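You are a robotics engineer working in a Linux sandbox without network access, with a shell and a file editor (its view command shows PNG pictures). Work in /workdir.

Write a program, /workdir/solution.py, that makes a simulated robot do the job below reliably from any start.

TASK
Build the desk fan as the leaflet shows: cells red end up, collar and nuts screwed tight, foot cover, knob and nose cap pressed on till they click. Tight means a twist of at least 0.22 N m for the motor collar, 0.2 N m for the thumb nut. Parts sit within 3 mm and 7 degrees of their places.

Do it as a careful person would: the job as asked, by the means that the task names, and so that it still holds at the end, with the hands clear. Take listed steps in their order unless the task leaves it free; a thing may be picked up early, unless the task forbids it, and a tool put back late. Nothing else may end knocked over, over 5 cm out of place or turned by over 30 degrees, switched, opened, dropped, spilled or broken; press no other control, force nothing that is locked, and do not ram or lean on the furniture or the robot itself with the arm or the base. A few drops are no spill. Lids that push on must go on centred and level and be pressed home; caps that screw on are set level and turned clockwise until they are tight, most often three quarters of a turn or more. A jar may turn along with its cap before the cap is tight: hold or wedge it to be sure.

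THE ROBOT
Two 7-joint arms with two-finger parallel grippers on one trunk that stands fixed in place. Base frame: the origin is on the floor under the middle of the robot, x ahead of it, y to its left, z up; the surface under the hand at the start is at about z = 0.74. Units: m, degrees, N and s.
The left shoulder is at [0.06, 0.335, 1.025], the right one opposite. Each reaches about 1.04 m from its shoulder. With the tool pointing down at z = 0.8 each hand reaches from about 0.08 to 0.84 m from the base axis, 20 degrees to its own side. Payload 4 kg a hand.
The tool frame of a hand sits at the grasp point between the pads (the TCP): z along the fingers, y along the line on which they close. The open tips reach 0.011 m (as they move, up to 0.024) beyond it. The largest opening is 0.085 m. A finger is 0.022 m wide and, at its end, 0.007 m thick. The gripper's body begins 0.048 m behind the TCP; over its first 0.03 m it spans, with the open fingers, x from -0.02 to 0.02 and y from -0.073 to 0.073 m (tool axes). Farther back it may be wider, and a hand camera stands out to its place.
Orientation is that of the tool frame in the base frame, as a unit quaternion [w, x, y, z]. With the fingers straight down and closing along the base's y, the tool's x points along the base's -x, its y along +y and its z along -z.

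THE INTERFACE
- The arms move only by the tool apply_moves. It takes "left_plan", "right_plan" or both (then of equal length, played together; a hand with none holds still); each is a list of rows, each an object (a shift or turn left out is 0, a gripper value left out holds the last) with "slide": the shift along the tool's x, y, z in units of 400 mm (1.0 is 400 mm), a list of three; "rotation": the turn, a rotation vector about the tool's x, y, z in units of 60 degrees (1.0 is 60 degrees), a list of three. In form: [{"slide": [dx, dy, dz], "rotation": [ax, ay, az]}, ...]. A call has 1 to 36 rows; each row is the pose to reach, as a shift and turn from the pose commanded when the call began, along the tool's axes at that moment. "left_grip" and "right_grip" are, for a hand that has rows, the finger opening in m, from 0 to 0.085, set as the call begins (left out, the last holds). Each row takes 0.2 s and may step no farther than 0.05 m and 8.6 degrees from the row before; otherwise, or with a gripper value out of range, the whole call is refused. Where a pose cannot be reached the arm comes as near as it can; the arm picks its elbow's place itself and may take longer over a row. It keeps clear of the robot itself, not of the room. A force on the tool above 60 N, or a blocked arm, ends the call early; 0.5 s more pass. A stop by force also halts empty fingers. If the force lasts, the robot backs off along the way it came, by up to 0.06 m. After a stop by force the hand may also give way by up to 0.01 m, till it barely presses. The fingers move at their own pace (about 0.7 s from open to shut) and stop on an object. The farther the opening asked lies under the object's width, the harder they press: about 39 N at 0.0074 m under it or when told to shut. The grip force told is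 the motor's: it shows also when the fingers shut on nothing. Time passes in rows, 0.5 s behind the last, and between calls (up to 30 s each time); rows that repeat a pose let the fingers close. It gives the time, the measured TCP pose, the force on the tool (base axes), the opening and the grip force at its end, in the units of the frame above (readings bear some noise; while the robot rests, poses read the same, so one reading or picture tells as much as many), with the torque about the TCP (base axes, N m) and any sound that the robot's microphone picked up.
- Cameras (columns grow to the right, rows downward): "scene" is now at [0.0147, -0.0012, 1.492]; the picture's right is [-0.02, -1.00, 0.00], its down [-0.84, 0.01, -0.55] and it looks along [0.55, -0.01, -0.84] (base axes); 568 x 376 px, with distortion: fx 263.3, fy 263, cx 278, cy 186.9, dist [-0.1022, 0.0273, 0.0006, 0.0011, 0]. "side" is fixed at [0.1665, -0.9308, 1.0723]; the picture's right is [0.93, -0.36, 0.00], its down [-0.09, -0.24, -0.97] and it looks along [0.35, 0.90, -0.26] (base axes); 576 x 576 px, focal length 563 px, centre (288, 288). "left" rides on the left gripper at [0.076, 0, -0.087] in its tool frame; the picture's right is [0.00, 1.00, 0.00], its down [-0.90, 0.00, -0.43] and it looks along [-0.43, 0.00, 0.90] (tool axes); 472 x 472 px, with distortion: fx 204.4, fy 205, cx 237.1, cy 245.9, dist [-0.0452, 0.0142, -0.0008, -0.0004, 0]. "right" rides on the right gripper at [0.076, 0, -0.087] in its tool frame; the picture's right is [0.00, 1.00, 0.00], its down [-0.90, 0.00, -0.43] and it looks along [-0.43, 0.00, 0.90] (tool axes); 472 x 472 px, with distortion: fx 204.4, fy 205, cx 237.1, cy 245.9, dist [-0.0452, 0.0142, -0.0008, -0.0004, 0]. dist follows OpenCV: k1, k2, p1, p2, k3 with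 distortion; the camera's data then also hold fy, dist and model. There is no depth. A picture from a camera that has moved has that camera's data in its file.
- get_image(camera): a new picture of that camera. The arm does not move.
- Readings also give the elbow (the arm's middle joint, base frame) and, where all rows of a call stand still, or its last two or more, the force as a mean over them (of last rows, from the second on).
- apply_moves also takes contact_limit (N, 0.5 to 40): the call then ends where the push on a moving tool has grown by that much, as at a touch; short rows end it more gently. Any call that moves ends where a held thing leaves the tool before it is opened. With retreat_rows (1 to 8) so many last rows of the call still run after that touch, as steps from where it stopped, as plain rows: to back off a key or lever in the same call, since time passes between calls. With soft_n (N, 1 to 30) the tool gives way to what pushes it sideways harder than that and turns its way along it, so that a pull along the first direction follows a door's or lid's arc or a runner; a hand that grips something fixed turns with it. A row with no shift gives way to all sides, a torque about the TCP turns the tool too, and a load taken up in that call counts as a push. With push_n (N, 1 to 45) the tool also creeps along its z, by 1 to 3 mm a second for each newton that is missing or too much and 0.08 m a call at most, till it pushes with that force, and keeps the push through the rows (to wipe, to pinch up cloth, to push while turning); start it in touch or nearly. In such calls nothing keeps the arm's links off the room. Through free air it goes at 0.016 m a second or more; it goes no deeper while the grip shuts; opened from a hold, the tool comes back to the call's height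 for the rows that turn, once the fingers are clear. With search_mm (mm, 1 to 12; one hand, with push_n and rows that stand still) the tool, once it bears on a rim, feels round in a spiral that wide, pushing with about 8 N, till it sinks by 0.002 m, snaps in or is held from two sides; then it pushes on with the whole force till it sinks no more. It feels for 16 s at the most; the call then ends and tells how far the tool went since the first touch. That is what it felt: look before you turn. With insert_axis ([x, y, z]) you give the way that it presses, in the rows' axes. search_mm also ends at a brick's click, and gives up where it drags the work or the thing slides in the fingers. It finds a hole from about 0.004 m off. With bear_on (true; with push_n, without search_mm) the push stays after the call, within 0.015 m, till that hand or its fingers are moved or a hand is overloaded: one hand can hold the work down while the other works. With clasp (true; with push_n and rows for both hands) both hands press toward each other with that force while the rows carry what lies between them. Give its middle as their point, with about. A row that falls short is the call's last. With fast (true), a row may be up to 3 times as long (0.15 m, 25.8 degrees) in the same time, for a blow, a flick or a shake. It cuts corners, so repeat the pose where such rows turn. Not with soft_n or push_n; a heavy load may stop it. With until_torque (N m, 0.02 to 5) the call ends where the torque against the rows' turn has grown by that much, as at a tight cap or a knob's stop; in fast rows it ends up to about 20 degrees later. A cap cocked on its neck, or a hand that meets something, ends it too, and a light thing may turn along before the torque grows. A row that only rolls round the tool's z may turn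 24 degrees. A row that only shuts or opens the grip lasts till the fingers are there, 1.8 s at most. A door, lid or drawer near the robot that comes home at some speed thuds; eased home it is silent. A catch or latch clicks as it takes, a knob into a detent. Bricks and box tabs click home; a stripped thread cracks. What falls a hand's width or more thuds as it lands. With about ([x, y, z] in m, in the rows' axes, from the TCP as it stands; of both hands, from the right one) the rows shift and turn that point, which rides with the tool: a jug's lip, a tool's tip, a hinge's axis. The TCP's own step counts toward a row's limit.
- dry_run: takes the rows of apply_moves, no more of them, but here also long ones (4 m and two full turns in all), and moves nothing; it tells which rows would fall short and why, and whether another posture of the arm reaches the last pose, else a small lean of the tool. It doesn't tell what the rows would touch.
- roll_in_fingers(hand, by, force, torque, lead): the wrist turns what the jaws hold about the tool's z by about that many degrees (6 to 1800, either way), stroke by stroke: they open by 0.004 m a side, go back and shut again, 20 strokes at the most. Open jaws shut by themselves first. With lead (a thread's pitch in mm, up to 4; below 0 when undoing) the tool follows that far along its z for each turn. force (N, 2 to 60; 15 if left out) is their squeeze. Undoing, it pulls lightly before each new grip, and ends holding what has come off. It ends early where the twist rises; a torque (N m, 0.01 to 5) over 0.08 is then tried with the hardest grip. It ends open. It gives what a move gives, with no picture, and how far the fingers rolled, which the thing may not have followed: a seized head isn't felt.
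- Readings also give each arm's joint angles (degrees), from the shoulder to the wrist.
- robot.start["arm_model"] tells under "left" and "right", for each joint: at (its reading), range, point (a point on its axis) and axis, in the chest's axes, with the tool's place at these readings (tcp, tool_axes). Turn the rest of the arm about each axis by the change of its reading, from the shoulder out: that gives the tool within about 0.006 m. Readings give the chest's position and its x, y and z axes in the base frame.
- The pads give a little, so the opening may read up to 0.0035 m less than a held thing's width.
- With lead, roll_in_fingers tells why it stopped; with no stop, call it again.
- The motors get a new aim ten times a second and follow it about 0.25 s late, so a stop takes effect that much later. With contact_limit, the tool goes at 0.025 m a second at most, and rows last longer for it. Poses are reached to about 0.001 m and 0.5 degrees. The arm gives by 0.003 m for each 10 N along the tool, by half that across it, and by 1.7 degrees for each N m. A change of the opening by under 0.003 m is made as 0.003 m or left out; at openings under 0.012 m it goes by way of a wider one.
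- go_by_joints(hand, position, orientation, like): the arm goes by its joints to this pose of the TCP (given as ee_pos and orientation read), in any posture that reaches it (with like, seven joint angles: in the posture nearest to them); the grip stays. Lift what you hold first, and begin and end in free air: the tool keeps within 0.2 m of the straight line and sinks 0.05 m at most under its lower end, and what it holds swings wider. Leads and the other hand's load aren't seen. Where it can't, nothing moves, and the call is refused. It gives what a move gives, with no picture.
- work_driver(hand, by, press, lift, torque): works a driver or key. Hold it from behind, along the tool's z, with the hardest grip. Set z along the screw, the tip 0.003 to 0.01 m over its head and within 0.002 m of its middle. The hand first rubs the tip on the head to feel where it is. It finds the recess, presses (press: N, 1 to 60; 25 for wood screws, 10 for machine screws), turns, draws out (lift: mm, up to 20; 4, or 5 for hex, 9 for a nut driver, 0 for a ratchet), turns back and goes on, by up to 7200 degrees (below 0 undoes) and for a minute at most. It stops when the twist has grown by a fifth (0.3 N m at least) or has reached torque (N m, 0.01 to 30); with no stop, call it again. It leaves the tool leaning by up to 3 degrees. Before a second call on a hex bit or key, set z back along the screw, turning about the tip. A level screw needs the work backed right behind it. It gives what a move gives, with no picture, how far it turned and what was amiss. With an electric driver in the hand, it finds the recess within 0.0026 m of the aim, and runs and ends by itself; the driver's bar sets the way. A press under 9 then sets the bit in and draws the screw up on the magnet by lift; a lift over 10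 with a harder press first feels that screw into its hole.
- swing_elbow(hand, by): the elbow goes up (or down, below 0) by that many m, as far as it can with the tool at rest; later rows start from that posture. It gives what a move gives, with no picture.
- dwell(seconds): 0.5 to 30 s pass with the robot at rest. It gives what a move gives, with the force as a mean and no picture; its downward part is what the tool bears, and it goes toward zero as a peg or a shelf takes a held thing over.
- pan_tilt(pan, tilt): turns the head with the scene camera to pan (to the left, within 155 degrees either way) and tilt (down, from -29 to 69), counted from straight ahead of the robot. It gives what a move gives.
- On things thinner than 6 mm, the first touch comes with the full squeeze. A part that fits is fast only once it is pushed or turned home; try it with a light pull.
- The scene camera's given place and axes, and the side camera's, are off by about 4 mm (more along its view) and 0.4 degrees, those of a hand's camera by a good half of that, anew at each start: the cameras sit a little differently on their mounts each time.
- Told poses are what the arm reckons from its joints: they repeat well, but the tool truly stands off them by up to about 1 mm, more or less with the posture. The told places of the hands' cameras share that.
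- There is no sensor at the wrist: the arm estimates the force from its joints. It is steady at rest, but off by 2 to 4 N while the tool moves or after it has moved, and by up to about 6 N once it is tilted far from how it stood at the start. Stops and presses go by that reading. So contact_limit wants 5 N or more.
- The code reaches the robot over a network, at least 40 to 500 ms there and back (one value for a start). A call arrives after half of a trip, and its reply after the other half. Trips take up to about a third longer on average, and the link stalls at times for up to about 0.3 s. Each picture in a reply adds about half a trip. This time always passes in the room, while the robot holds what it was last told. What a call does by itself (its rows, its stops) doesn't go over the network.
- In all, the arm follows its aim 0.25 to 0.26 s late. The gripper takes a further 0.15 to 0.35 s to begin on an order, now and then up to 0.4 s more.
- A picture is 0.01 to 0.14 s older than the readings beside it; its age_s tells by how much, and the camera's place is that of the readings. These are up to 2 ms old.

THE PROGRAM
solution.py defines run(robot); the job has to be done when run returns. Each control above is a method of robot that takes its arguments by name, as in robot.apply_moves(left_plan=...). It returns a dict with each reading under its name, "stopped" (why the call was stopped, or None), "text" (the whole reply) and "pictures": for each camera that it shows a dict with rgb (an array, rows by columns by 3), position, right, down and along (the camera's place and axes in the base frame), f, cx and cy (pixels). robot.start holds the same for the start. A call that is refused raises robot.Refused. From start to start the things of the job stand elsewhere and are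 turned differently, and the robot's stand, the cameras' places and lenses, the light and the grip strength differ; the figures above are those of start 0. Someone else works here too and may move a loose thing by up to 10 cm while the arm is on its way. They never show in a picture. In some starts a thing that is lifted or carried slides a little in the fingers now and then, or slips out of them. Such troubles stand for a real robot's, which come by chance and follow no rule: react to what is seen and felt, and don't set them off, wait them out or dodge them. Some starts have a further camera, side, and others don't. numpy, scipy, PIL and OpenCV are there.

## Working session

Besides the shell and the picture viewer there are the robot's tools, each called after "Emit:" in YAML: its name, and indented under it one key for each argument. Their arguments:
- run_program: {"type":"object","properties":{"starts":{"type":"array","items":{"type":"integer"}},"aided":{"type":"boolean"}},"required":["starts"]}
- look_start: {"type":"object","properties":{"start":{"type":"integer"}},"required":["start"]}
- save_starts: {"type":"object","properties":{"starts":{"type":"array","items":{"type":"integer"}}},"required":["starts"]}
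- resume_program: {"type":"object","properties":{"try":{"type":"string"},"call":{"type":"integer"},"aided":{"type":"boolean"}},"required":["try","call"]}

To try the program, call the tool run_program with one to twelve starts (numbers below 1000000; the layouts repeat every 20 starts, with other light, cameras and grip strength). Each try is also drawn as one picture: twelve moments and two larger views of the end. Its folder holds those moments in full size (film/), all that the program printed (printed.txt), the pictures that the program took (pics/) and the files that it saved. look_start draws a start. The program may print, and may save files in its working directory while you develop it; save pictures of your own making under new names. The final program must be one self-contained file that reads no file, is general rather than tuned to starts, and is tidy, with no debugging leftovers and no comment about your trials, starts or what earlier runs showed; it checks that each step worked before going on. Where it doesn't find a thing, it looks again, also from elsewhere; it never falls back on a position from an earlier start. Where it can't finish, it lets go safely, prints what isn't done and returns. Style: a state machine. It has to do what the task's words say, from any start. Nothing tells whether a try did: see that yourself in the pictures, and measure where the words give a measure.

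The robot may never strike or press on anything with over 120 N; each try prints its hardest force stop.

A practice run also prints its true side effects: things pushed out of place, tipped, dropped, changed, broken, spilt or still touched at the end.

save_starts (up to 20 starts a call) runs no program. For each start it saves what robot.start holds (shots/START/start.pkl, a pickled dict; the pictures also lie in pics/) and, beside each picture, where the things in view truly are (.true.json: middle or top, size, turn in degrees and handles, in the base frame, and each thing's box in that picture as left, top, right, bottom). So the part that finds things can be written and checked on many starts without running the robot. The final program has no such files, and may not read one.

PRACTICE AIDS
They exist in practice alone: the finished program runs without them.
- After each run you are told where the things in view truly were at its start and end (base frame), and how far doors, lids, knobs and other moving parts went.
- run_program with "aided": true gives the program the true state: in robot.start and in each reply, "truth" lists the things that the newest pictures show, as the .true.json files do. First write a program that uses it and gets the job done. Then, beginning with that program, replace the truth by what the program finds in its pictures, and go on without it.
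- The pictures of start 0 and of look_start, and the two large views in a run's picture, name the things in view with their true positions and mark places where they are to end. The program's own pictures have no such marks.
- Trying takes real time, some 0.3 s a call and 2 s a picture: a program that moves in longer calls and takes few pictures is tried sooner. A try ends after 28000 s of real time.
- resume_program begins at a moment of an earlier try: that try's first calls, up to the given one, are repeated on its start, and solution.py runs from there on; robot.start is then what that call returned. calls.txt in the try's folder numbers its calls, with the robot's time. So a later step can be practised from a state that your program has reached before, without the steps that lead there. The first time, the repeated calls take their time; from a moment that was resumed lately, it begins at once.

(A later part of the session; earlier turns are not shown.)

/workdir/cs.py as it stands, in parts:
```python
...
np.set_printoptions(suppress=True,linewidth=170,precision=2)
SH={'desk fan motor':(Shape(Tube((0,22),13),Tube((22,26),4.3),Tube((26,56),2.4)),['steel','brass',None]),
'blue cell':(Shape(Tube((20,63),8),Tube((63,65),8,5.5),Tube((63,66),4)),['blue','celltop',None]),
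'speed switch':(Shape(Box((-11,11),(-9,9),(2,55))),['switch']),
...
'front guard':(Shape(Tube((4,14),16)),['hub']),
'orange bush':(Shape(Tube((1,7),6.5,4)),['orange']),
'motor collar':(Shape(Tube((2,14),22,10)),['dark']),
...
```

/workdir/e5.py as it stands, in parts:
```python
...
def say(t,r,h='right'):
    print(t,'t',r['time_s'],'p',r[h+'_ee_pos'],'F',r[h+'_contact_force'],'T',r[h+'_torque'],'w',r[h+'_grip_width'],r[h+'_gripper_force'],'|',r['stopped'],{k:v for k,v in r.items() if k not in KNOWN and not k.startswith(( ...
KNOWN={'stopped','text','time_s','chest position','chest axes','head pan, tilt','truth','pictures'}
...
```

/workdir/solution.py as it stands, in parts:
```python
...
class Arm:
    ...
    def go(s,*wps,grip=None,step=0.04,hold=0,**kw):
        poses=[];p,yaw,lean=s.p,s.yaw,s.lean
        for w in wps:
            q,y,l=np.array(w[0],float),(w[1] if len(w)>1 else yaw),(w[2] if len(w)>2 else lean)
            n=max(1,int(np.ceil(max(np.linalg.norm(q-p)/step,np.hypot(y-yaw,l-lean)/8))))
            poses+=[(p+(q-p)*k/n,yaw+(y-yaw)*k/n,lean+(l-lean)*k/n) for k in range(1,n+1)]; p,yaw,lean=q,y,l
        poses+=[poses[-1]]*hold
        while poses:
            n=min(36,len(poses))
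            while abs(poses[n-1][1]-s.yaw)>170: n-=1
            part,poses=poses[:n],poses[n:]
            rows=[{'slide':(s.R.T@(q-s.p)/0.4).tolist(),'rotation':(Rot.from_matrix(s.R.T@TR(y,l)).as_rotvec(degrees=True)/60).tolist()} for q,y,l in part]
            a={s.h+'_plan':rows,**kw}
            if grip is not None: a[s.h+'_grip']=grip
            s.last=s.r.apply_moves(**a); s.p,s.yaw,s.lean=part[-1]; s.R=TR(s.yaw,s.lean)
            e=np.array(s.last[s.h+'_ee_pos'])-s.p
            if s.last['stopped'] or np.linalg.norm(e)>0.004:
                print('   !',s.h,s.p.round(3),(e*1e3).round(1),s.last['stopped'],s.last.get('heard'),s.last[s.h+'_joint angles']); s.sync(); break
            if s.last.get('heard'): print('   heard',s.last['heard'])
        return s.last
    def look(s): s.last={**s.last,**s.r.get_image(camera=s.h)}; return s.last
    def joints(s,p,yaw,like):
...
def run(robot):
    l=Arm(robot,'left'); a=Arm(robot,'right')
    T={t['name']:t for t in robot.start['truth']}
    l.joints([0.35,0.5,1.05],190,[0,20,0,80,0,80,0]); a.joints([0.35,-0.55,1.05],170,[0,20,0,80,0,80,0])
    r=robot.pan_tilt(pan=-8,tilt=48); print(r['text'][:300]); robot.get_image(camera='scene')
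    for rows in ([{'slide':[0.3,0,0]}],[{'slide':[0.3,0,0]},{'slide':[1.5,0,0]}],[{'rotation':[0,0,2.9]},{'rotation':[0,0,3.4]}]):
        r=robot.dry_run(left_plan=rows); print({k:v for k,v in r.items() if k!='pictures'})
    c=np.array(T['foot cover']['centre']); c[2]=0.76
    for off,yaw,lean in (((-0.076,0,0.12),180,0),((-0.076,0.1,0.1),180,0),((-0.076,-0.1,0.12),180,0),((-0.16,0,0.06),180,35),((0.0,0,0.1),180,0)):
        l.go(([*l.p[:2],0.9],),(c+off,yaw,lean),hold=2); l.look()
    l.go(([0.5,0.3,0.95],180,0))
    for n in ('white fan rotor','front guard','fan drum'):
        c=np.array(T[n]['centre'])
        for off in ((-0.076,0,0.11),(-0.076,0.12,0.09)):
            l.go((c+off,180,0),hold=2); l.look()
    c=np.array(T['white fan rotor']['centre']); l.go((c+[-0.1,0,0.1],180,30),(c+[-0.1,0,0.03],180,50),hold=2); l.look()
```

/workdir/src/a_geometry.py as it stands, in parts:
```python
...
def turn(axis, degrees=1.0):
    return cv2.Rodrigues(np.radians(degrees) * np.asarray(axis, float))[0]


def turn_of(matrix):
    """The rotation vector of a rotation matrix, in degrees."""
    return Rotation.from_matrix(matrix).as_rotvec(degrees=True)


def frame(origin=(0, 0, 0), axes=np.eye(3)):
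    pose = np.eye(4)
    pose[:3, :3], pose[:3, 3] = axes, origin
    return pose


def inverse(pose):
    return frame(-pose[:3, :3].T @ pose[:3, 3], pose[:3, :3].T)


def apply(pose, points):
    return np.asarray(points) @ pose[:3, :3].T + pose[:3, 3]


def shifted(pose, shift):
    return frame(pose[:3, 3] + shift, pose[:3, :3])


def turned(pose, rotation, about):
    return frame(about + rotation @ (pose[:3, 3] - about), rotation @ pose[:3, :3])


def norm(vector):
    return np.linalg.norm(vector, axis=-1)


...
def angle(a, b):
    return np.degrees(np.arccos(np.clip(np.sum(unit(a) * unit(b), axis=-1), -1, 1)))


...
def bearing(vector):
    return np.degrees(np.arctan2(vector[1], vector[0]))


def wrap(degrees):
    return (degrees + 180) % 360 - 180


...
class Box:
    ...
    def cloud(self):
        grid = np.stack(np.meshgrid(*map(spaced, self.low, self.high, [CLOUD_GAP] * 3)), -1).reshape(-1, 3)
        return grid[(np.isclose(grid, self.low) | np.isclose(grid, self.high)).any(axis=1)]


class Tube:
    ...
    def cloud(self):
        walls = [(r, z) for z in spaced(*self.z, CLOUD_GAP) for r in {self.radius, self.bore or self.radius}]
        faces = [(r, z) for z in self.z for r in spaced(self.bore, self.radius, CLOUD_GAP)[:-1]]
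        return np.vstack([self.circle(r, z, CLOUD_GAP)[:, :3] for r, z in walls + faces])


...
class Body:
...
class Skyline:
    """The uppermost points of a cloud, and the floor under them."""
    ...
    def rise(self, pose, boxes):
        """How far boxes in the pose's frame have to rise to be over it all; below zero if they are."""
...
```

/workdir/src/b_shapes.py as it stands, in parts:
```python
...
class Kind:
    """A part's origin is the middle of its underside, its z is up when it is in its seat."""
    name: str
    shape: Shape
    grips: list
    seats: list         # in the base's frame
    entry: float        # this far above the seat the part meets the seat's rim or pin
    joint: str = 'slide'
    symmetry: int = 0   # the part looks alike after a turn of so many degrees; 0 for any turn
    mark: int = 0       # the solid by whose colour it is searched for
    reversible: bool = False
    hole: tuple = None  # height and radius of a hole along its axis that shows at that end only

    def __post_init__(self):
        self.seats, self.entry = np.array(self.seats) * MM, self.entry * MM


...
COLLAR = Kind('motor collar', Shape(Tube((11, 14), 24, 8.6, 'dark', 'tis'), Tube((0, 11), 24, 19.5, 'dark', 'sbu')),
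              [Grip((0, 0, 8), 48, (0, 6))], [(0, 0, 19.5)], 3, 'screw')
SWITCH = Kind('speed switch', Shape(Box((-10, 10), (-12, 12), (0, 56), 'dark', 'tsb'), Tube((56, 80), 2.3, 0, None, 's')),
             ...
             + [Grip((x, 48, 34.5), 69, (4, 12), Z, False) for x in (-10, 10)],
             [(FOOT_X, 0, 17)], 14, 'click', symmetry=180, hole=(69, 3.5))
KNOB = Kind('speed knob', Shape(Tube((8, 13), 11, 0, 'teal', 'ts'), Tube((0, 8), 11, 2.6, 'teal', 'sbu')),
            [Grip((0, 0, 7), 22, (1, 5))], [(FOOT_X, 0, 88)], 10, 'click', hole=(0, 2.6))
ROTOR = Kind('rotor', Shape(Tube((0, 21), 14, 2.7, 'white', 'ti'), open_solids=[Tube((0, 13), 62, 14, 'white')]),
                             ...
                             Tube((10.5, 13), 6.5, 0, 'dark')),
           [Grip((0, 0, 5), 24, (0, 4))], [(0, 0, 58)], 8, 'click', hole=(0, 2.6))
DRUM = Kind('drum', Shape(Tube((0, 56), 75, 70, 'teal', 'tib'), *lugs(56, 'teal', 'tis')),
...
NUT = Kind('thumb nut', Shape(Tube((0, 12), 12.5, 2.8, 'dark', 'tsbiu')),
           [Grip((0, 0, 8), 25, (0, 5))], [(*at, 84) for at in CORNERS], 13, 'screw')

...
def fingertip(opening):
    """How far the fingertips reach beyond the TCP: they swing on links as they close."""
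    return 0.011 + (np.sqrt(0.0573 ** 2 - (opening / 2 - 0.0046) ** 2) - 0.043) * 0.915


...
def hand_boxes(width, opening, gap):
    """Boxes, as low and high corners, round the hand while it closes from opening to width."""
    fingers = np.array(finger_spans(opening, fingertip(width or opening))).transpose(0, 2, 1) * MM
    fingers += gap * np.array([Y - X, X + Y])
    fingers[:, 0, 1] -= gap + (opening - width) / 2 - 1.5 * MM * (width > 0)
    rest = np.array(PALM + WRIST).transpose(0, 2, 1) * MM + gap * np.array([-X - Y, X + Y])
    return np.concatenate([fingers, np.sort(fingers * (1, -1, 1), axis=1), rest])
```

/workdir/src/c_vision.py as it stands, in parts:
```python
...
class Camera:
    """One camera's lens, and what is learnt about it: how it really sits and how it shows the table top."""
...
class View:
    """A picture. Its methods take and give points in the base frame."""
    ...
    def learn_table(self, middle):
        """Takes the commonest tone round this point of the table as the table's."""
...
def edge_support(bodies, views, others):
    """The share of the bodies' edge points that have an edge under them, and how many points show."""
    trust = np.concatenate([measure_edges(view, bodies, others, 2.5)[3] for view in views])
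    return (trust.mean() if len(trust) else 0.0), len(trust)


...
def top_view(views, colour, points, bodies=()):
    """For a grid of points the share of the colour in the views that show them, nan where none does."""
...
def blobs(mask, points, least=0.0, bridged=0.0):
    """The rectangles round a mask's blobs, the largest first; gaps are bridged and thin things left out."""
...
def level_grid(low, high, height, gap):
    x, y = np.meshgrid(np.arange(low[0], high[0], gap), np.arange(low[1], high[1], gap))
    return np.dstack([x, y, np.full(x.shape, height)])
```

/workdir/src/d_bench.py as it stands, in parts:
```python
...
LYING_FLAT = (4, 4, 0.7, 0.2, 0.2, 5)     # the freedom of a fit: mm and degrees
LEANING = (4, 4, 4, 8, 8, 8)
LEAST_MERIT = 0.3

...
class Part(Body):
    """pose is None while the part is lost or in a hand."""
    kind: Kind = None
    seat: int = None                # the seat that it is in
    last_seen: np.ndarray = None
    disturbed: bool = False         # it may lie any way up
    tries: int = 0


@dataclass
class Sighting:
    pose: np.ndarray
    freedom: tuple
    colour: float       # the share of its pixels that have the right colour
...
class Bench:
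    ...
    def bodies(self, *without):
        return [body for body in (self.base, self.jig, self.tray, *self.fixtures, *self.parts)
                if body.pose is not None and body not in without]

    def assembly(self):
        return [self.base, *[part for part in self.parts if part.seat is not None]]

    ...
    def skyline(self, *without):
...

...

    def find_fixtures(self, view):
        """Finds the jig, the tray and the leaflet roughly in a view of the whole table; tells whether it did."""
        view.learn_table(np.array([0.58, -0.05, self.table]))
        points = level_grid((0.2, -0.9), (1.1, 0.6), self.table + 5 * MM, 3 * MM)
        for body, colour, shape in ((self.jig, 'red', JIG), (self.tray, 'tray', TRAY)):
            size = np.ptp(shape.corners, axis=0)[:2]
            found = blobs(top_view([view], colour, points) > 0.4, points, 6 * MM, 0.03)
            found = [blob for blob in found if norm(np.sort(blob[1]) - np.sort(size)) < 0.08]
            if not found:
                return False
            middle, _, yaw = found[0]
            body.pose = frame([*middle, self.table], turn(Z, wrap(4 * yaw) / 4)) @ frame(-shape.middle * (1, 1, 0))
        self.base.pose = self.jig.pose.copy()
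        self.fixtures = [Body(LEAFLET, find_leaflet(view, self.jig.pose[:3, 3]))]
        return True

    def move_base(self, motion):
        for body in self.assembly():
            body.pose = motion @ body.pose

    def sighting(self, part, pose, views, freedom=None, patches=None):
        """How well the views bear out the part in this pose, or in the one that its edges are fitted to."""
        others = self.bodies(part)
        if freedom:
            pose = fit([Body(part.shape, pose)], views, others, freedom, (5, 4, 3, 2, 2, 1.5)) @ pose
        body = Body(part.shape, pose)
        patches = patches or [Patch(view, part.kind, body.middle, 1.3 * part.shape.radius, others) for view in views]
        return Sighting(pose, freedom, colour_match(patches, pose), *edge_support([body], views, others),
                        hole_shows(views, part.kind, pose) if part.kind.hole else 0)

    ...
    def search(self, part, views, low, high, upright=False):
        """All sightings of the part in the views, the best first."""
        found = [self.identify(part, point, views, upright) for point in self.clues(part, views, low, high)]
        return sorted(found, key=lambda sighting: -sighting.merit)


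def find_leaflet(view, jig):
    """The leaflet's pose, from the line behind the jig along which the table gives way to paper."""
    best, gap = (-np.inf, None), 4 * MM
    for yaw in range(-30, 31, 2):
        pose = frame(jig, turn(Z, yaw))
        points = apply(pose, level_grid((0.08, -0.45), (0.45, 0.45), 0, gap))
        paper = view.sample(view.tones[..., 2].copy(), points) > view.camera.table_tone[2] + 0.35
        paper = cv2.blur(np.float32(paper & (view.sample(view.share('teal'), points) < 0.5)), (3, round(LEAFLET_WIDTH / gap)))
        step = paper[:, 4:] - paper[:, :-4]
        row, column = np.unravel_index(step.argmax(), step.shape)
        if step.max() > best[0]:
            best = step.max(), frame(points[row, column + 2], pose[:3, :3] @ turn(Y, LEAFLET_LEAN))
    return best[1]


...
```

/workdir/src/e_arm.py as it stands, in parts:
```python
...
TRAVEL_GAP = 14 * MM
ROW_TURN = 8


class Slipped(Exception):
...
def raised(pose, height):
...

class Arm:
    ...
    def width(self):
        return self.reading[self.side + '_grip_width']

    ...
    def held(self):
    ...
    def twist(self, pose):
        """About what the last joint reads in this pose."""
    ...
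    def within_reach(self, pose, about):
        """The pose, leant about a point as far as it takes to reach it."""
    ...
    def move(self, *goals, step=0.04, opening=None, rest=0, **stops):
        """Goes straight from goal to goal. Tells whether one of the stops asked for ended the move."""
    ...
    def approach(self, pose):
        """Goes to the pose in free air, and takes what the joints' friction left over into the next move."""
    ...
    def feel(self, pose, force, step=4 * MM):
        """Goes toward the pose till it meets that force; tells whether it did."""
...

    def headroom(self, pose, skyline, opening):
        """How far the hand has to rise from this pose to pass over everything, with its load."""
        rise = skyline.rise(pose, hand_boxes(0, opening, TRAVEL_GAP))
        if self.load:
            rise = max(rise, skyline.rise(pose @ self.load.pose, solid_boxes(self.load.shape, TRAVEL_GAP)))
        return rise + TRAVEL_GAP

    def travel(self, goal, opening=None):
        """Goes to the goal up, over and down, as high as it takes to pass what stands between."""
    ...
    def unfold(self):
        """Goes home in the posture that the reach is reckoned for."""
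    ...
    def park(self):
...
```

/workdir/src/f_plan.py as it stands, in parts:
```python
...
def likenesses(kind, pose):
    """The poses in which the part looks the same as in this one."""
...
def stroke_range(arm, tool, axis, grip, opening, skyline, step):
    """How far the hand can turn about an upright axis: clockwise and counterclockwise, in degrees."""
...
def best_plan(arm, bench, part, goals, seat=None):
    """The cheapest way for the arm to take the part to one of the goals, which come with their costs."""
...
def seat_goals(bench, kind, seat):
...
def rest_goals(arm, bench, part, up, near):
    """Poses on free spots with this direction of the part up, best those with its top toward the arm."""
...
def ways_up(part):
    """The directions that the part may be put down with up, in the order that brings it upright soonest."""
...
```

View /workdir/v/a.png

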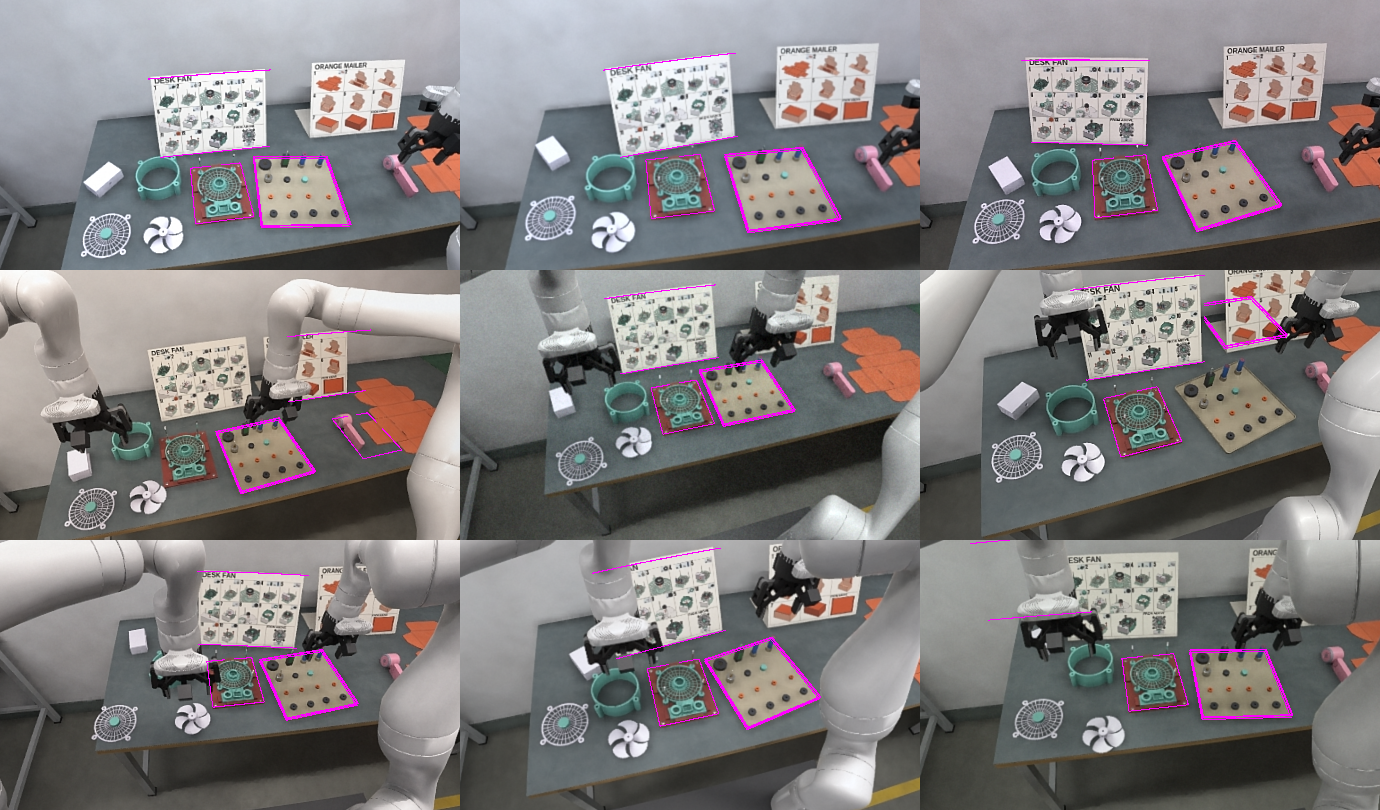

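```bash
cd /workdir && cat > ed.py <<'E'
def sub(f,a,b,n=1):
    import glob
    f=glob.glob(f'/workdir/src/{f}_*.py')[0] if len(f)==1 else f
    s=open(f).read(); assert a in s,(f,a[:60]); open(f,'w').write(s.replace(a,b,n))
def cut(f,a,b,new):
    import glob
    f=glob.glob(f'/workdir/src/{f}_*.py')[0] if len(f)==1 else f
    s=open(f).read(); i=s.index(a); j=s.index(b,i+1) if b else len(s); open(f,'w').write(s[:i]+new+s[j:])
E
python - <<'E'
from ed import *
cut('d','    def find_fixtures','    def move_base','''    def find_fixtures(self, view):
        """Finds the jig, the tray and the leaflet roughly in a view of the whole table; tells whether it did."""
        view.learn_table(np.array([0.58, -0.05, self.table]))
        points = level_grid((0.2, -0.9), (1.1, 0.6), self.table + 5 * MM, 3 * MM)
        teal = points[top_view([view], 'teal', points) > 0.5]
        for body, colour in ((self.jig, 'red'), (self.tray, 'tray')):
            size = np.sort(np.ptp(body.shape.corners, axis=0)[:2])
            found = [frame([*middle, self.table], turn(Z, wrap(4 * yaw) / 4)) @ frame(-body.shape.middle * (1 - Z))
                     for middle, sides, yaw in blobs(top_view([view], colour, points) > 0.4, points, 6 * MM, 0.03)
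                     if norm(np.sort(sides) - size) < 0.08]
            if body is self.jig:
                found = [pose for pose in found if np.sum(norm(teal - pose[:3, 3]) < 0.075) > 200]
            else:
                found = [pose for pose in found if norm(pose[:3, 3] - self.jig.pose[:3, 3]) < 0.5]
            if not found:
                return False
            body.pose = found[0]
        self.base.pose = self.jig.pose.copy()
        self.fixtures = [Body(LEAFLET, find_leaflet(view, self.jig.pose[:3, 3]))]
        return True

''')
sub('d','level_grid((0.08, -0.45), (0.45, 0.45), 0, gap)','level_grid((0.08, -0.4), (0.3, 0.4), 0, gap)')
sub('d',"""    def sighting(self""","""    def fit_base(self, views, others=(), camera=None, freedom=IN_JIG, reaches=(3, 2, 2, 1.5)):
        loose = [body for body in self.bodies() if body not in self.assembly()]
        self.move_base(fit(self.assembly(), views, [*loose, *others], freedom, reaches, camera=camera))

    def sighting(self""")
sub('d',"LEANING = (4","IN_JIG = (1.5, 1.5, 0.5, FIXED, FIXED, 0.5)\nLEANING = (4")
sub('d',"""        return sorted(found, key=lambda sighting: -sighting.merit)
""","""        found.sort(key=lambda sighting: -sighting.merit)
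        middles = [apply(sighting.pose, part.shape.middle) for sighting in found]
        return [sighting for n, sighting in enumerate(found) if sighting.merit > LEAST_MERIT
                and all(norm(middles[n] - better) > part.shape.radius for better in middles[:n])]

    def take_stock(self, kind, views, low, high):
        \"\"\"Finds the parts of a kind as they were laid out, and the holders that cells stand in.\"\"\"
        missing = [part for part in self.parts if part.kind is kind and part.pose is None]
        found = self.search(missing[0], views, low, high, upright=kind is not COVER) if missing else []
        for part, sighting in zip(missing, found):
            part.place(sighting.pose)
            if kind is CELL:
                self.fixtures.append(Body(CELL_HOLDER, sighting.pose))

    def locate(self, part, views):
        \"\"\"Fits the part to the views where it was, or else looks for it round there; tells whether they show it.\"\"\"
        found = []
        if part.pose is not None:
            found = [self.sighting(part, part.pose, views, LYING_FLAT if self.lies_flat(part) else LEANING)]
        if not found or found[0].merit < GOOD_MERIT or part.disturbed:
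            low, high = part.last_seen[:2] - NEARBY, part.last_seen[:2] + NEARBY
            found += self.search(part, views, low, high, upright=not part.disturbed and part.pose[2, 2] > 0.99)
        best = max(found, key=lambda sighting: sighting.merit, default=None)
        part.place(best.pose if best and best.merit > LEAST_MERIT else None)
        return part.pose is not None

    def lies_flat(self, part):
        return abs(part.pose[2, :3]).max() > np.cos(np.radians(1.5))

    def check_neighbours(self, part, views):
        \"\"\"Finds again those loose parts round the part that the views no longer show in their places.\"\"\"
        for other in self.parts:
            if other is not part and other.seat is None and other.pose is not None \\
                    and norm(other.middle - part.last_seen) < NEARBY + other.shape.radius:
                sighting = self.sighting(other, other.pose, views)
                if sighting.count > 40 and sighting.colour < 0.3 and not self.locate(other, views):
                    other.disturbed = True
""")
sub('d',"LEAST_MERIT = 0.3","LEAST_MERIT, GOOD_MERIT = 0.25, 0.42\nNEARBY = 0.13")
sub('d',"""    tries: int = 0
""","""    tries: int = 0

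    def place(self, pose):
        self.pose = pose
        if pose is not None:
            self.last_seen = self.middle
""")
E
cat > src/g_machine.py <<'E'


# ---------------------------------------------------------------- the state machine

MOST_TRIES = 12
HOVER = 8 * MM
TOUCH = 6                       # N
PRESSES = (14, 24)              # N, with the part in the fingers
FINGERTIP_PRESSES = (28, 40)
PITCH = 1 * MM
TIGHT_TWIST = 0.3               # N m
MOST_TURNS = 16


class GiveUp(Exception):
    """The job cannot be taken any farther."""


class Job:
    """Each state is a method that returns the next state."""

    def __init__(self, robot):
        self.robot, self.bench = robot, Bench()
        self.arms = [Arm(robot, side, self.bench) for side in SHOULDERS]
        self.arm, self.part, self.plan = self.arms[0], None, None
        self.views = []     # since the part was last moved

    def work(self):
        state = self.survey
        while state:
            try:
                state = state()
            except Slipped:
                state = self.dropped
            except Blocked as reason:
                print('blocked:', reason)
                state = self.back_off

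    def use(self, arm):
        if arm is not self.arm:
            self.arm.park()
        self.arm = arm
        return arm

    def arms_for(self, point):
        """The arms, the one on the point's side of the jig first."""
        return self.arms if point[1] > self.bench.jig.pose[1, 3] + 0.08 else self.arms[::-1]

    # ---- finding things

    def survey(self):
        bench = self.bench
        for arm in self.arms:
            arm.unfold()
        for pan, tilt in ((-8, 48), (-20, 55), (5, 42)):
            self.robot.pan_tilt(pan=pan, tilt=tilt)
            picture = self.robot.get_image(camera='scene')['pictures']['scene']
            if bench.find_fixtures(View(Camera(picture), picture)):
                break
        else:
            raise GiveUp('the jig and the tray are not to be seen')
        views = []
        for arm, side in zip(self.arms, (1, -1)):
            self.calibrate(self.use(arm))
            views.append(self.sweep(arm, itertools.product((0.07, -0.13), (side * 0.22, side * 0.38))))
        left, right = views
        outline = Body(TRAY_OUTLINE, bench.tray.pose)
        bench.tray.pose = fit([outline], right, [bench.base], (8, 8, FIXED, FIXED, FIXED, 3), (8, 6, 4, 3)) @ outline.pose
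        middle, tray = bench.base.pose[:2, 3], bench.tray.pose[:2, 3]
        for kind in (DRUM, GUARD, ROTOR, COVER):
            bench.take_stock(kind, left, middle + (-0.3, 0.08), middle + (0.36, 0.56))
        for kind in (CELL, SWITCH, MOTOR, COLLAR, KNOB, BUSH, NUT, CAP):
            bench.take_stock(kind, right, tray - 0.18, tray + 0.18)
        bench.outline = cv2.convexHull(bench.cloud(*bench.fixtures)[:, :2].astype(np.float32))[:, 0]
        return self.choose

    def calibrate(self, arm):
        """Fits the base and the mount of the arm's camera together, to views of the base from all round."""
        bench = self.bench
        middle = bench.base.pose[:3, 3] + (-0.025, 0, 0.02)
        views = [arm.look(middle, 0.19, *stand) for stand in ((0, 0, 0), (35, 0, 0), (25, 70, 80), (25, -70, -80))]
        views[0].learn_table(bench.base.pose[:3, 3])
        if arm is self.arms[0]:
            points = level_grid(middle[:2] - 0.2, middle[:2] + 0.2, bench.table + 5 * MM, 2 * MM)
            for centre, _, yaw in blobs(top_view(views, 'red', points) > 0.5, points, 6 * MM, 0.03)[:1]:
                bench.jig.pose = frame([*centre, bench.table], turn(Z, wrap(4 * yaw) / 4)) @ frame(-JIG.middle * (1 - Z))
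                bench.base.pose = bench.jig.pose.copy()
        bench.fit_base(views, camera=arm.camera, freedom=(3, 3, 0.7, FIXED, FIXED, 1), reaches=(6, 5, 4, 3, 3, 2, 2, 1.5, 1.5))
        bench.jig.pose = bench.base.pose.copy()
        if edge_support([bench.base], views, [bench.jig])[0] < 0.45:
            raise GiveUp('the base is not to be made out in the jig')

    def sweep(self, arm, offsets):
        return [self.use(arm).look(self.bench.base.pose[:3, 3] + (x, y, 0), 0.25) for x, y in offsets]

    def choose(self):
        """Takes up the next part of the leaflet."""
        waiting = [part for part in self.bench.parts if part.seat is None]
        if not waiting:
            return None
        self.part = min((part for part in waiting if part.kind is waiting[0].kind), key=lambda part: part.pose is None)
        return self.look

    def look(self):
        """Looks at the part from close by."""
        bench, part = self.bench, self.part
        part.tries += 1
        if part.tries > MOST_TRIES:
            raise GiveUp(f'the {part.kind.name} does not go into its place')
        if part.last_seen is None:
            return self.search
        target = part.last_seen
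        arm = self.use(self.arms_for(target)[0])
        stands = [(35, 0), (0, 0)]
        if part.disturbed:
            stands = [(35, 110), (35, -110)] + stands
        elif part.pose is not None and abs(part.pose[2, 2]) < 0.5:
            stands[0] = 45, wrap(2 * (bearing(part.pose[:3, 2]) - bearing(target - arm.shoulder))) / 2
        self.views = [arm.look(target, 0.13 + 0.6 * part.shape.radius, *stand) for stand in stands]
        if not bench.locate(part, self.views):
            return self.search
        if norm(part.middle - target) > 0.03:
            return self.look
        part.disturbed = False
        bench.check_neighbours(part, self.views)
        return self.make_plan

    def search(self):
        """Looks for a lost part round where it was, and then all over the bench."""
        bench, part = self.bench, self.part
        part.disturbed, middle = True, bench.base.pose[:3, 3]
        spots = [middle + (x, y, 0) for x in (-0.17, -0.02, 0.12) for y in np.arange(-0.48, 0.5, 0.16)]
        if part.last_seen is not None:
            spots = sorted(spots, key=lambda spot: norm(spot - part.last_seen))
        for spot in spots:
            arm = self.use(self.arms_for(spot)[0])
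            views = [arm.look(spot, 0.22, slope) for slope in (0, 25)]
            found = bench.search(part, views, spot[:2] - NEARBY, spot[:2] + NEARBY)
            if found:
                part.place(found[0].pose)
                return self.look
        raise GiveUp(f'the {part.kind.name} is not to be found')

    # ---- moving a part

    def make_plan(self):
        """Plans to take the part to its seat, or else to put it down in a better way."""
        bench, part = self.bench, self.part
        taken = [other.seat for other in bench.parts if other.kind is part.kind]
        seat = min(set(range(len(part.kind.seats))) - set(taken))
        for up, arm in itertools.product([None, *ways_up(part)], self.arms_for(part.middle)):
            if up is None:
                self.plan = best_plan(arm, bench, part, seat_goals(bench, part.kind, seat), seat)
            else:
                near = part.middle if up @ part.pose[2, :3] < 0.99 else bench.base.pose[:3, 3] - 0.1 * X
                self.plan = best_plan(arm, bench, part, rest_goals(arm, bench, part, up, near))
            if self.plan:
                return self.pick
        raise GiveUp(f'the {part.kind.name} lies where the fingers cannot take it')

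    def pick(self):
        """Makes sure from just over the part that it is still there, and takes it."""
        bench, part, plan = self.bench, self.part, self.plan
        arm, part.pose = self.use(plan.arm), plan.start.pose
        tool = part.pose @ plan.hold
        over = Skyline(apply(part.pose, part.shape.cloud)).rise(tool, hand_boxes(0, plan.start.opening, 0))
        arm.travel(arm.within_reach(raised(tool, over + 6 * MM), tool[:3, 3]), plan.start.opening)
        view = arm.view()
        if not bench.still_there(part, view, self.views):
            return self.look
        tool = part.pose @ plan.hold
        if arm.feel(tool, 8, step=5 * MM):
            part.disturbed = True
            return self.back_off
        arm.grip(0)
        if not -4 * MM < arm.width - plan.grip.width < 2.5 * MM:
            arm.grip(plan.start.opening)
            part.disturbed = True
            return self.back_off
        pose = inverse(arm.pose) @ part.pose
        arm.load, part.pose = Body(part.shape, shifted(pose, -apply(pose, plan.grip.centre) * Y)), None
        self.fit_load([arm.view()], (2, 1, 0.3, 1, 1, 2))
        return self.carry

    def fit_load(self, views, freedom):
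        arm = self.arm
        motion = fit([arm.held], views, self.bench.bodies(), freedom, (4, 3, 2, 2, 1.5), self.part_axes())
        arm.load.pose = inverse(arm.pose) @ motion @ arm.held.pose

    def part_axes(self):
        """Upright axes with y along the closing direction."""
        return turn(Z, bearing(self.arm.pose[:3, 1]) - 90)

    def goal_tool(self):
        """The tool's pose with the part at its goal."""
        plan, goal = self.plan, self.plan.goal.pose
        if plan.seat is not None:
            seat = self.bench.seat(self.part.kind, plan.seat)
            goal = min(likenesses(self.part.kind, seat), key=lambda pose: norm((pose - goal).ravel()))
        return goal @ inverse(self.arm.load.pose)

    def carry(self):
        """Takes the part to just over its goal, and looks how it and its seat stand."""
        arm, seating = self.arm, self.plan.seat is not None
        arm.move(raised(arm.aim, 0.02), step=0.01)
        arm.travel(raised(self.goal_tool(), self.part.kind.entry * seating + HOVER + 6 * MM))
        views = [arm.view()]
        self.fit_load(views, (1.5, 1, 0.7, 1.5, 1.5, 1.5))
        if not seating:
            return self.put_down
        self.bench.fit_base(views, [arm.held])
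        return self.insert

    def let_go(self, opening):
        arm, pose = self.arm, self.arm.held.pose
        arm.load = None
        arm.grip(opening)
        self.part.place(pose)

    def put_down(self):
        arm, tool = self.arm, self.goal_tool()
        arm.feel(raised(tool, -2 * MM), TOUCH)
        self.let_go(self.plan.goal.opening)
        self.part.place(self.plan.goal.pose)
        return self.look

    def dropped(self):
        arm, part = self.arm, self.part
        print(f'the {part.kind.name} slipped out of the fingers')
        part.last_seen = np.append(arm.held.middle[:2], self.bench.table + 0.02)
        part.pose, part.seat, part.disturbed, arm.load = None, None, True, None
        arm.move(arm.within_reach(raised(arm.pose, 0.03), arm.pose[:3, 3]))
        return self.look

    def back_off(self):
        arm = self.arm
        if self.part is None:
            raise GiveUp('the arm met something while it looked round')
        self.part.tries += 1
        if self.part.tries > MOST_TRIES:
            raise GiveUp('the arm keeps meeting something')
        arm.move(arm.within_reach(raised(arm.pose, 0.04), arm.pose[:3, 3]), step=0.01)
        return self.carry if arm.load else self.look

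    # ---- fitting a part

    def gap(self):
        """How far the held part is over its seat."""
        return self.arm.pose[2, 3] - self.goal_tool()[2, 3]

    def insert(self):
        """Lowers the part into its seat, feeling round for it if it meets a rim."""
        arm, kind, tool = self.arm, self.part.kind, self.goal_tool()
        arm.approach(raised(tool, kind.entry + 4 * MM))
        end = raised(tool, self.plan.goal.fall or -2 * MM)
        caught = max(self.plan.goal.fall, kind.catch) + 2.5 * MM
        for _ in range(2):
            if not arm.feel(end, TOUCH) or self.gap() < caught:
                return {'slide': self.release, 'click': self.press, 'screw': self.screw}[kind.joint]
            tool = arm.feel_round()
            end = raised(tool, end[2, 3] - tool[2, 3])
        return self.back_off

    def press(self):
        """Presses the part home till it clicks: in the fingers, and then with their tips."""
        arm, part = self.arm, self.part
        arm.sounds = ''
        for force in PRESSES:
            arm.push(force)
            if 'snap' in arm.sounds or 'click' in arm.sounds:
                return self.release
        top = apply(arm.held.pose, part.shape.corners[:, 2].max() * Z)
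        axes, opening = arm.pose[:3, :3], 0.3 * self.plan.grip.width
        self.let_go(self.plan.goal.opening)
        tool = frame(top - axes @ (fingertip(opening) * Z), axes)
        arm.move(raised(arm.pose, tool[2, 3] - arm.pose[2, 3] + 0.012), step=0.01)
        arm.move(raised(tool, 0.012), opening=opening, rest=3)
        arm.feel(raised(tool, -5 * MM), TOUCH)
        for force in FINGERTIP_PRESSES:
            arm.push(force)
            if 'snap' in arm.sounds or 'click' in arm.sounds:
                break
        return self.check

    def screw(self):
        """Turns the part clockwise, stroke by stroke, till it is tight."""
        arm, part, grip = self.arm, self.part, self.plan.grip
        axis, opening = arm.held.pose[:3, 3], grip.width + 7 * MM
        lowest = raised(arm.aim, -self.gap())
        clockwise, back = stroke_range(arm, lowest, axis, grip, opening, self.bench.skyline(), 4)
        at = total = 0
        while total < 360 * MOST_TURNS:
            before = arm.aim
            stopped = arm.wind(axis, clockwise - at, ROW_TURN - 1, PITCH, until_torque=0.2)
            done = arm.turned_since(before, clockwise - at)
            at, total = at + done, total - done
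            if stopped and at - clockwise > 30:
                before = arm.aim
                tight = arm.wind(axis, -30, 1.5, PITCH, until_torque=TIGHT_TWIST)
                at += arm.turned_since(before, -30)
                if tight:
                    return self.release
                continue
            load, arm.load = arm.load, None
            arm.grip(opening)
            arm.wind(axis, back - at, ROW_TURN - 0.1, 0)
            arm.grip(0)
            arm.load, at = load, back
        return self.release

    def release(self):
        self.let_go(self.plan.goal.opening)
        return self.check

    def check(self):
        """Looks whether the part is in its seat."""
        arm, bench, part = self.arm, self.bench, self.part
        seat = min(likenesses(part.kind, bench.seat(part.kind, self.plan.seat)), key=lambda pose: norm((pose - part.pose).ravel()))
        part.place(seat)
        self.views = [arm.look(part.middle, 0.12 + 0.6 * part.shape.radius, *stand) for stand in ((10, 0), (40, 30))]
        sighting = bench.sighting(part, seat, self.views, LEANING)
        if sighting.merit > 0.15 and norm(apply(sighting.pose, part.shape.middle) - part.middle) < 3 * MM:
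            part.seat = self.plan.seat
            print(f'{part.kind.name}: in its place')
            return self.choose
        part.disturbed = True
        return self.look

    # ---- the end

    def finish(self):
        """Lets go of what is held, takes the hands clear and says what is left to do."""
        for arm in self.arms:
            if arm.load:
                self.let_go(WIDE_OPEN)
            arm.park()
        left = [part.kind.name for part in self.bench.parts if part.seat is None]
        print('Not done: ' + ', '.join(left) if left else 'The fan is built.')


def run(robot):
    job = Job(robot)
    try:
        job.work()
    except GiveUp as reason:
        print('Giving up:', reason)
    job.finish()
E
python - <<'E'
from ed import *
sub('e','''    def headroom(self''','''    def feel_round(self):
        """Feels in a spiral for the hole under the held part; gives the pose that it ends in."""
        self.move(self.aim, rest=1, push_n=8, search_mm=4, insert_axis=(-self.aim[2, :3]).tolist())
        pose = self.pose
        self.aim = raised(pose, -max(0, self.reading[self.side + '_contact_force'][2]) * GIVE)
        self.move(pose, step=2 * MM)
        return pose

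    def push(self, force):
        """Presses straight down, slowly, till it meets that force."""
        return self.feel(raised(self.aim, -force * GIVE - 6 * MM), force, step=0.6 * MM)

    def wind(self, axis, degrees, step, pitch, **stops):
        """Turns about an upright axis, following a thread of that pitch."""
        angles = np.linspace(0, degrees, int(abs(degrees) / step) + 2)[1:]
        return self.move(*[raised(turned(self.aim, turn(Z, a), axis), pitch * a / 360) for a in angles], **stops)

    def turned_since(self, pose, most):
        """By how much the hand has turned about the upright since it was in that pose; most is what was asked."""
        return most / 2 + wrap(bearing(self.aim[:3, 1]) - bearing(pose[:3, 1]) - most / 2)

    def headroom(self''')
sub('e',"ROW_TURN = 8\n","ROW_TURN = 8\nGIVE = 0.3 * MM     # for each newton along the tool\n")
sub('b',"""    hole: tuple""","""    catch: float = 0    # this far above the seat its thread or its catch begins
    hole: tuple""")
sub('b',"self.seats, self.entry = np.array(self.seats) * MM, self.entry * MM","self.seats, self.entry, self.catch = np.array(self.seats) * MM, self.entry * MM, self.catch * MM")
sub('b',"[(0, 0, 19.5)], 3, 'screw')","[(0, 0, 19.5)], 6, 'screw', catch=3)")
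sub('b',"14, 'click', symmetry","14, 'click', catch=3, symmetry")
sub('b',"10, 'click', hole","10, 'click', catch=3, hole")
sub('b',"8, 'click', hole","8, 'click', catch=2, hole")
sub('b',"13, 'screw')","13, 'screw', catch=13)")
sub('d','''    def lies_flat(self''','''    def still_there(self, part, view, earlier):
        """Whether a new view shows the part where the earlier ones did; it is fitted to them all."""
        if self.sighting(part, part.pose, [view]).colour < 0.4:
            return False
        freedom = LYING_FLAT if self.lies_flat(part) else LEANING
        alone = self.sighting(part, part.pose, [view], freedom)
        if norm(apply(alone.pose, part.shape.middle) - part.middle) > 3 * MM:
            return False
        part.place(self.sighting(part, part.pose, [view, *earlier], freedom).pose)
        return True

    def lies_flat(self''')
E
cat > src/z_dev.py <<'E'


# ================= DEV =================
import time as _time, pickle as _pickle, traceback as _tb, builtins as _b
np.set_printoptions(suppress=True, linewidth=200, precision=2)
_LOG = None; _J = None
def _log(*a):
    global _LOG
    if _LOG is None: _LOG = open('log.txt', 'w')
    _b.print(*a, file=_LOG, flush=True)
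def print(*a): _log('>>', *a); (_b.print(*a) if 'in its place' not in str(a[0]) else None)
def _pp(T): return 'None' if T is None else f'{(T[:3,3]*1e3).round(1)} t{angle(T[:3,2],Z):.1f} y{bearing(T[:3,0]):.0f}'
_NAMES = {'motor':'desk fan motor','cell':'blue cell','rotor':'white fan rotor','drum':'fan drum','bush':'orange bush'}
class _Robot:
    def __init__(s, r): s._r = r; s.start = r.start; s.Refused = r.Refused; s.n = 0; s.truth = r.start.get('truth') or []; s.t = 0
    def __getattr__(s, name):
        f = getattr(s._r, name)
        def g(**kw):
            s.n += 1; r = f(**kw); s.t = r.get('time_s', s.t)
            if name == 'get_image': s.truth = r.get('truth') or []
            h = 'left' if 'left_plan' in kw else 'right'
            opts = {k: (round(v, 4) if isinstance(v, float) else v) for k, v in kw.items() if not k.endswith('plan') and k != 'insert_axis'}
            if name == 'apply_moves' and (r['stopped'] or r.get('heard') or set(opts) - {h + '_grip'}):
                _log(f'      #{s.n}', len(kw[h + '_plan']), opts, (np.array(r[h + '_ee_pos']) * 1e3).round(1), 'w', r[h + '_grip_width'], 'F', r[h + '_contact_force'], 'T', r[h + '_torque'], r.get('heard') or '', (r['stopped'] or '').replace(' (right hand)','').replace(' (left hand)','').split(';')[0][11:130], *[x for x in r['text'].split('\n') if 'search' in x or 'felt' in x])
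            return r
        return g
def _truth(kind, point):
    c = [t for t in _J.robot.truth if t['name'] == _NAMES.get(kind.name, kind.name)]
    if not c: return ''
    t = min(c, key=lambda t: norm(np.array(t['centre']) - point))
    return f"TRUTH d={((point - t['centre'])*1e3).round(1)} tilt {t['tilt']} yaw {t['yaw']} z {t['foot_top_z']}"
def _s(x): return f'{_pp(x.pose)} c{x.colour:.2f} e{x.edges:.2f} n{x.count} h{x.hole} m{x.merit:.2f}'
def _wrap(cls, name, after):
    f = getattr(cls, name)
    def g(self, *a, **k):
        t = _time.time(); r = f(self, *a, **k); after(self, r, _time.time() - t, *a, **k); return r
    g.__name__ = name; setattr(cls, name, g)
def _dump(tag, obj):
    with open(f'{tag}_{_J.robot.n}.pkl', 'wb') as f: _pickle.dump(obj, f)
def _benchstate(b):
    return dict(base=b.base.pose, jig=b.jig.pose, tray=b.tray.pose, fixtures=[x.pose for x in b.fixtures], outline=b.outline, parts=[(p.pose, p.seat, p.last_seen, p.disturbed, p.tries) for p in b.parts],
                cams={a.side: (a.camera.mount_error, a.camera.table_tone) for a in _J.arms}, views=_VIEWS, part=b.parts.index(_J.part) if _J.part else None,
                load=_J.arm.load.pose if _J.arm.load else None, tool=_J.arm.pose, side=_J.arm.side)
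_VIEWS = []; _STATES = []
_wrap(Arm, 'view', lambda s, r, t: _VIEWS.append((_J.robot.n, s.side, s.pose, s.width)))
_wrap(Bench, 'search', lambda s, r, t, p, v, *a, **k: _log(f'   search {p.kind.name} {t:.1f}s:', ' | '.join(_s(x) for x in r[:5])))
_wrap(Bench, 'locate', lambda s, r, t, p, v: _log(f'   locate {p.kind.name}', r and _s(s.sighting(p, p.pose, v)), r and _truth(p.kind, p.middle)))
_wrap(Bench, 'still_there', lambda s, r, t, p, v, e: _log('   still', r, _s(s.sighting(p, p.pose, [v])), _truth(p.kind, p.middle)))
_wrap(Bench, 'fit_base', lambda s, r, t, v, *a, **k: _log('   base', (s.base.pose[:3, 3] * 1e3).round(1), round(bearing(s.base.pose[:3, 0]), 2), np.round(edge_support(s.assembly(), v, [s.jig]), 2), *([(k['camera'].mount_error[:3, 3] * 1e3).round(1), turn_of(k['camera'].mount_error[:3, :3]), k['camera'].table_tone] if k.get('camera') else [])))
_wrap(Job, 'fit_load', lambda s, r, t, v, *a: _log('   load', (apply(s.arm.load.pose, s.plan.grip.centre) * 1e3).round(1), turn_of((s.arm.load.pose @ s.plan.hold)[:3, :3]).round(1), 'w', s.arm.width, np.round(edge_support([s.arm.held], v, s.bench.bodies()), 2), _truth(s.part.kind, s.arm.held.middle)))
def _plan(s, r, t):
    p = s.plan; a = p.arm
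    _log(f'   plan {t:.1f}s {a.side} seat {p.seat} cost {p.cost:.1f} w{p.grip.width*1e3:.0f} tip {(apply(p.hold, fingertip(p.grip.width)*Z)*1e3).round(1)}', *[f'| lean {angle((x.pose@p.hold)[:3,2],-Z):.0f} tw {a.twist(x.pose@p.hold):.0f} op {x.opening*1e3:.0f} fall {x.fall*1e3:.1f} c {x.cost:.1f} {_pp(x.pose)}' for x in (p.start, p.goal)])
_wrap(Job, 'make_plan', _plan)
def _check(s, r, t):
    p = s.part; x = s.bench.sighting(p, p.pose, s.views, LEANING)
    _log('   check', _s(x), 'off', ((apply(x.pose, p.shape.middle) - p.middle) * 1e3).round(1), _truth(p.kind, p.middle))
_wrap(Job, 'check', _check)
def _state(name):
    f = getattr(Job, name)
    def g(self):
        _log(f'{name.upper()} {self.part.kind.name if self.part else ""} #{self.robot.n} t={self.robot.t:.0f}', f'gap {self.gap()*1e3:.1f}' if self.arm.load and name in ('release', 'press', 'screw', 'back_off') else '')
        if self.bench.outline is not None: _STATES.append((name, self.robot.n, {**_benchstate(self.bench), 'views': len(_VIEWS)}))
        return f(self)
    setattr(Job, name, g)
for _n in 'survey look search make_plan pick carry put_down dropped back_off insert press screw release check'.split(): _state(_n)
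def run(robot):
    global _J
    t = _time.time(); _J = job = Job(_Robot(robot))
    try:
        try: job.work()
        except GiveUp as reason: print('Giving up:', reason)
        job.finish()
    except Exception: print(_tb.format_exc()[-900:])
    _pickle.dump((_VIEWS, _STATES, _benchstate(job.bench)), open('states.pkl', 'wb')); print(f'real {_time.time()-t:.0f}s')
E
cat > mk.sh <<'E'
cd /workdir; cat src/[a-g]_*.py src/z_dev.py $@ > solution.py; python -c "import solution" && wc -l solution.py
E
sh mk.sh
```

```text
1719 solution.py
```

Emit:
run_program:
  starts: [0]
  aided: true

```text
start 0: the program ran to its end; ended at 530 s after 318 calls; force stops 0; side effects: none; picture: runs/011_start0/film.png
truly, at the start (base frame, m): desk fan motor middle [0.561, -0.266, 0.772], turned -100.0 degrees; blue cell middle [0.609, -0.409, 0.776], turned -93.0 degrees; blue cell middle [0.6, -0.476, 0.776], turned -101.0 degrees; speed switch middle [0.619, -0.344, 0.784], turned -99.0 degrees; white fan rotor middle [0.402, 0.105, 0.75], turned -71.0 degrees; fan drum middle [0.608, 0.118, 0.768], turned -87.0 degrees; front guard middle [0.422, 0.285, 0.747], turned -93.0 degrees; orange bush middle [0.488, -0.257, 0.748], turned -96.0 degrees; orange bush middle [0.481, -0.32, 0.748], turned -95.0 degrees; orange bush middle [0.471, -0.387, 0.748], turned -99.0 degrees; orange bush middle [0.458, -0.457, 0.748], turned -99.0 degrees; motor collar middle [0.629, -0.273, 0.751], turned -99.0 degrees; foot cover middle [0.632, 0.317, 0.76], turned -42.0 degrees; speed knob middle [0.54, -0.397, 0.751], turned -104.0 degrees; nose cap middle [0.551, -0.335, 0.75], turned -93.0 degrees; thumb nut middle [0.421, -0.247, 0.75], turned -93.0 degrees
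truly, at the end (base frame, m): desk fan motor middle [0.56, -0.09, 0.778], turned -72.0 degrees; blue cell middle [0.609, -0.409, 0.776], turned -93.0 degrees; blue cell middle [0.6, -0.476, 0.776], turned -101.0 degrees; speed switch middle [0.454, -0.089, 0.798], turned -90.0 degrees; white fan rotor middle [0.402, 0.105, 0.75], turned -71.0 degrees; fan drum middle [0.608, 0.118, 0.768], turned -87.0 degrees; front guard middle [0.422, 0.285, 0.747], turned -93.0 degrees; orange bush middle [0.488, -0.257, 0.748], turned -96.0 degrees; orange bush middle [0.44, -0.359, 0.748], turned -97.0 degrees; orange bush middle [0.471, -0.387, 0.748], turned -99.0 degrees; orange bush middle [0.458, -0.457, 0.748], turned -99.0 degrees; motor collar middle [0.56, -0.09, 0.767], turned -130.0 degrees; foot cover middle [0.632, 0.317, 0.76], turned -42.0 degrees; speed knob middle [0.54, -0.397, 0.751], turned -104.0 degrees; nose cap middle [0.551, -0.335, 0.75], turned -93.0 degrees; thumb nut middle [0.421, -0.247, 0.75], turned -93.0 degrees
Giving up: the cell does not go into its place
Not done: cell, cell, foot cover, speed knob, rotor, nose cap, drum, front guard, bush, bush, bush, bush, thumb nut, thumb nut, thumb nut, thumb nut
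real 599s
```

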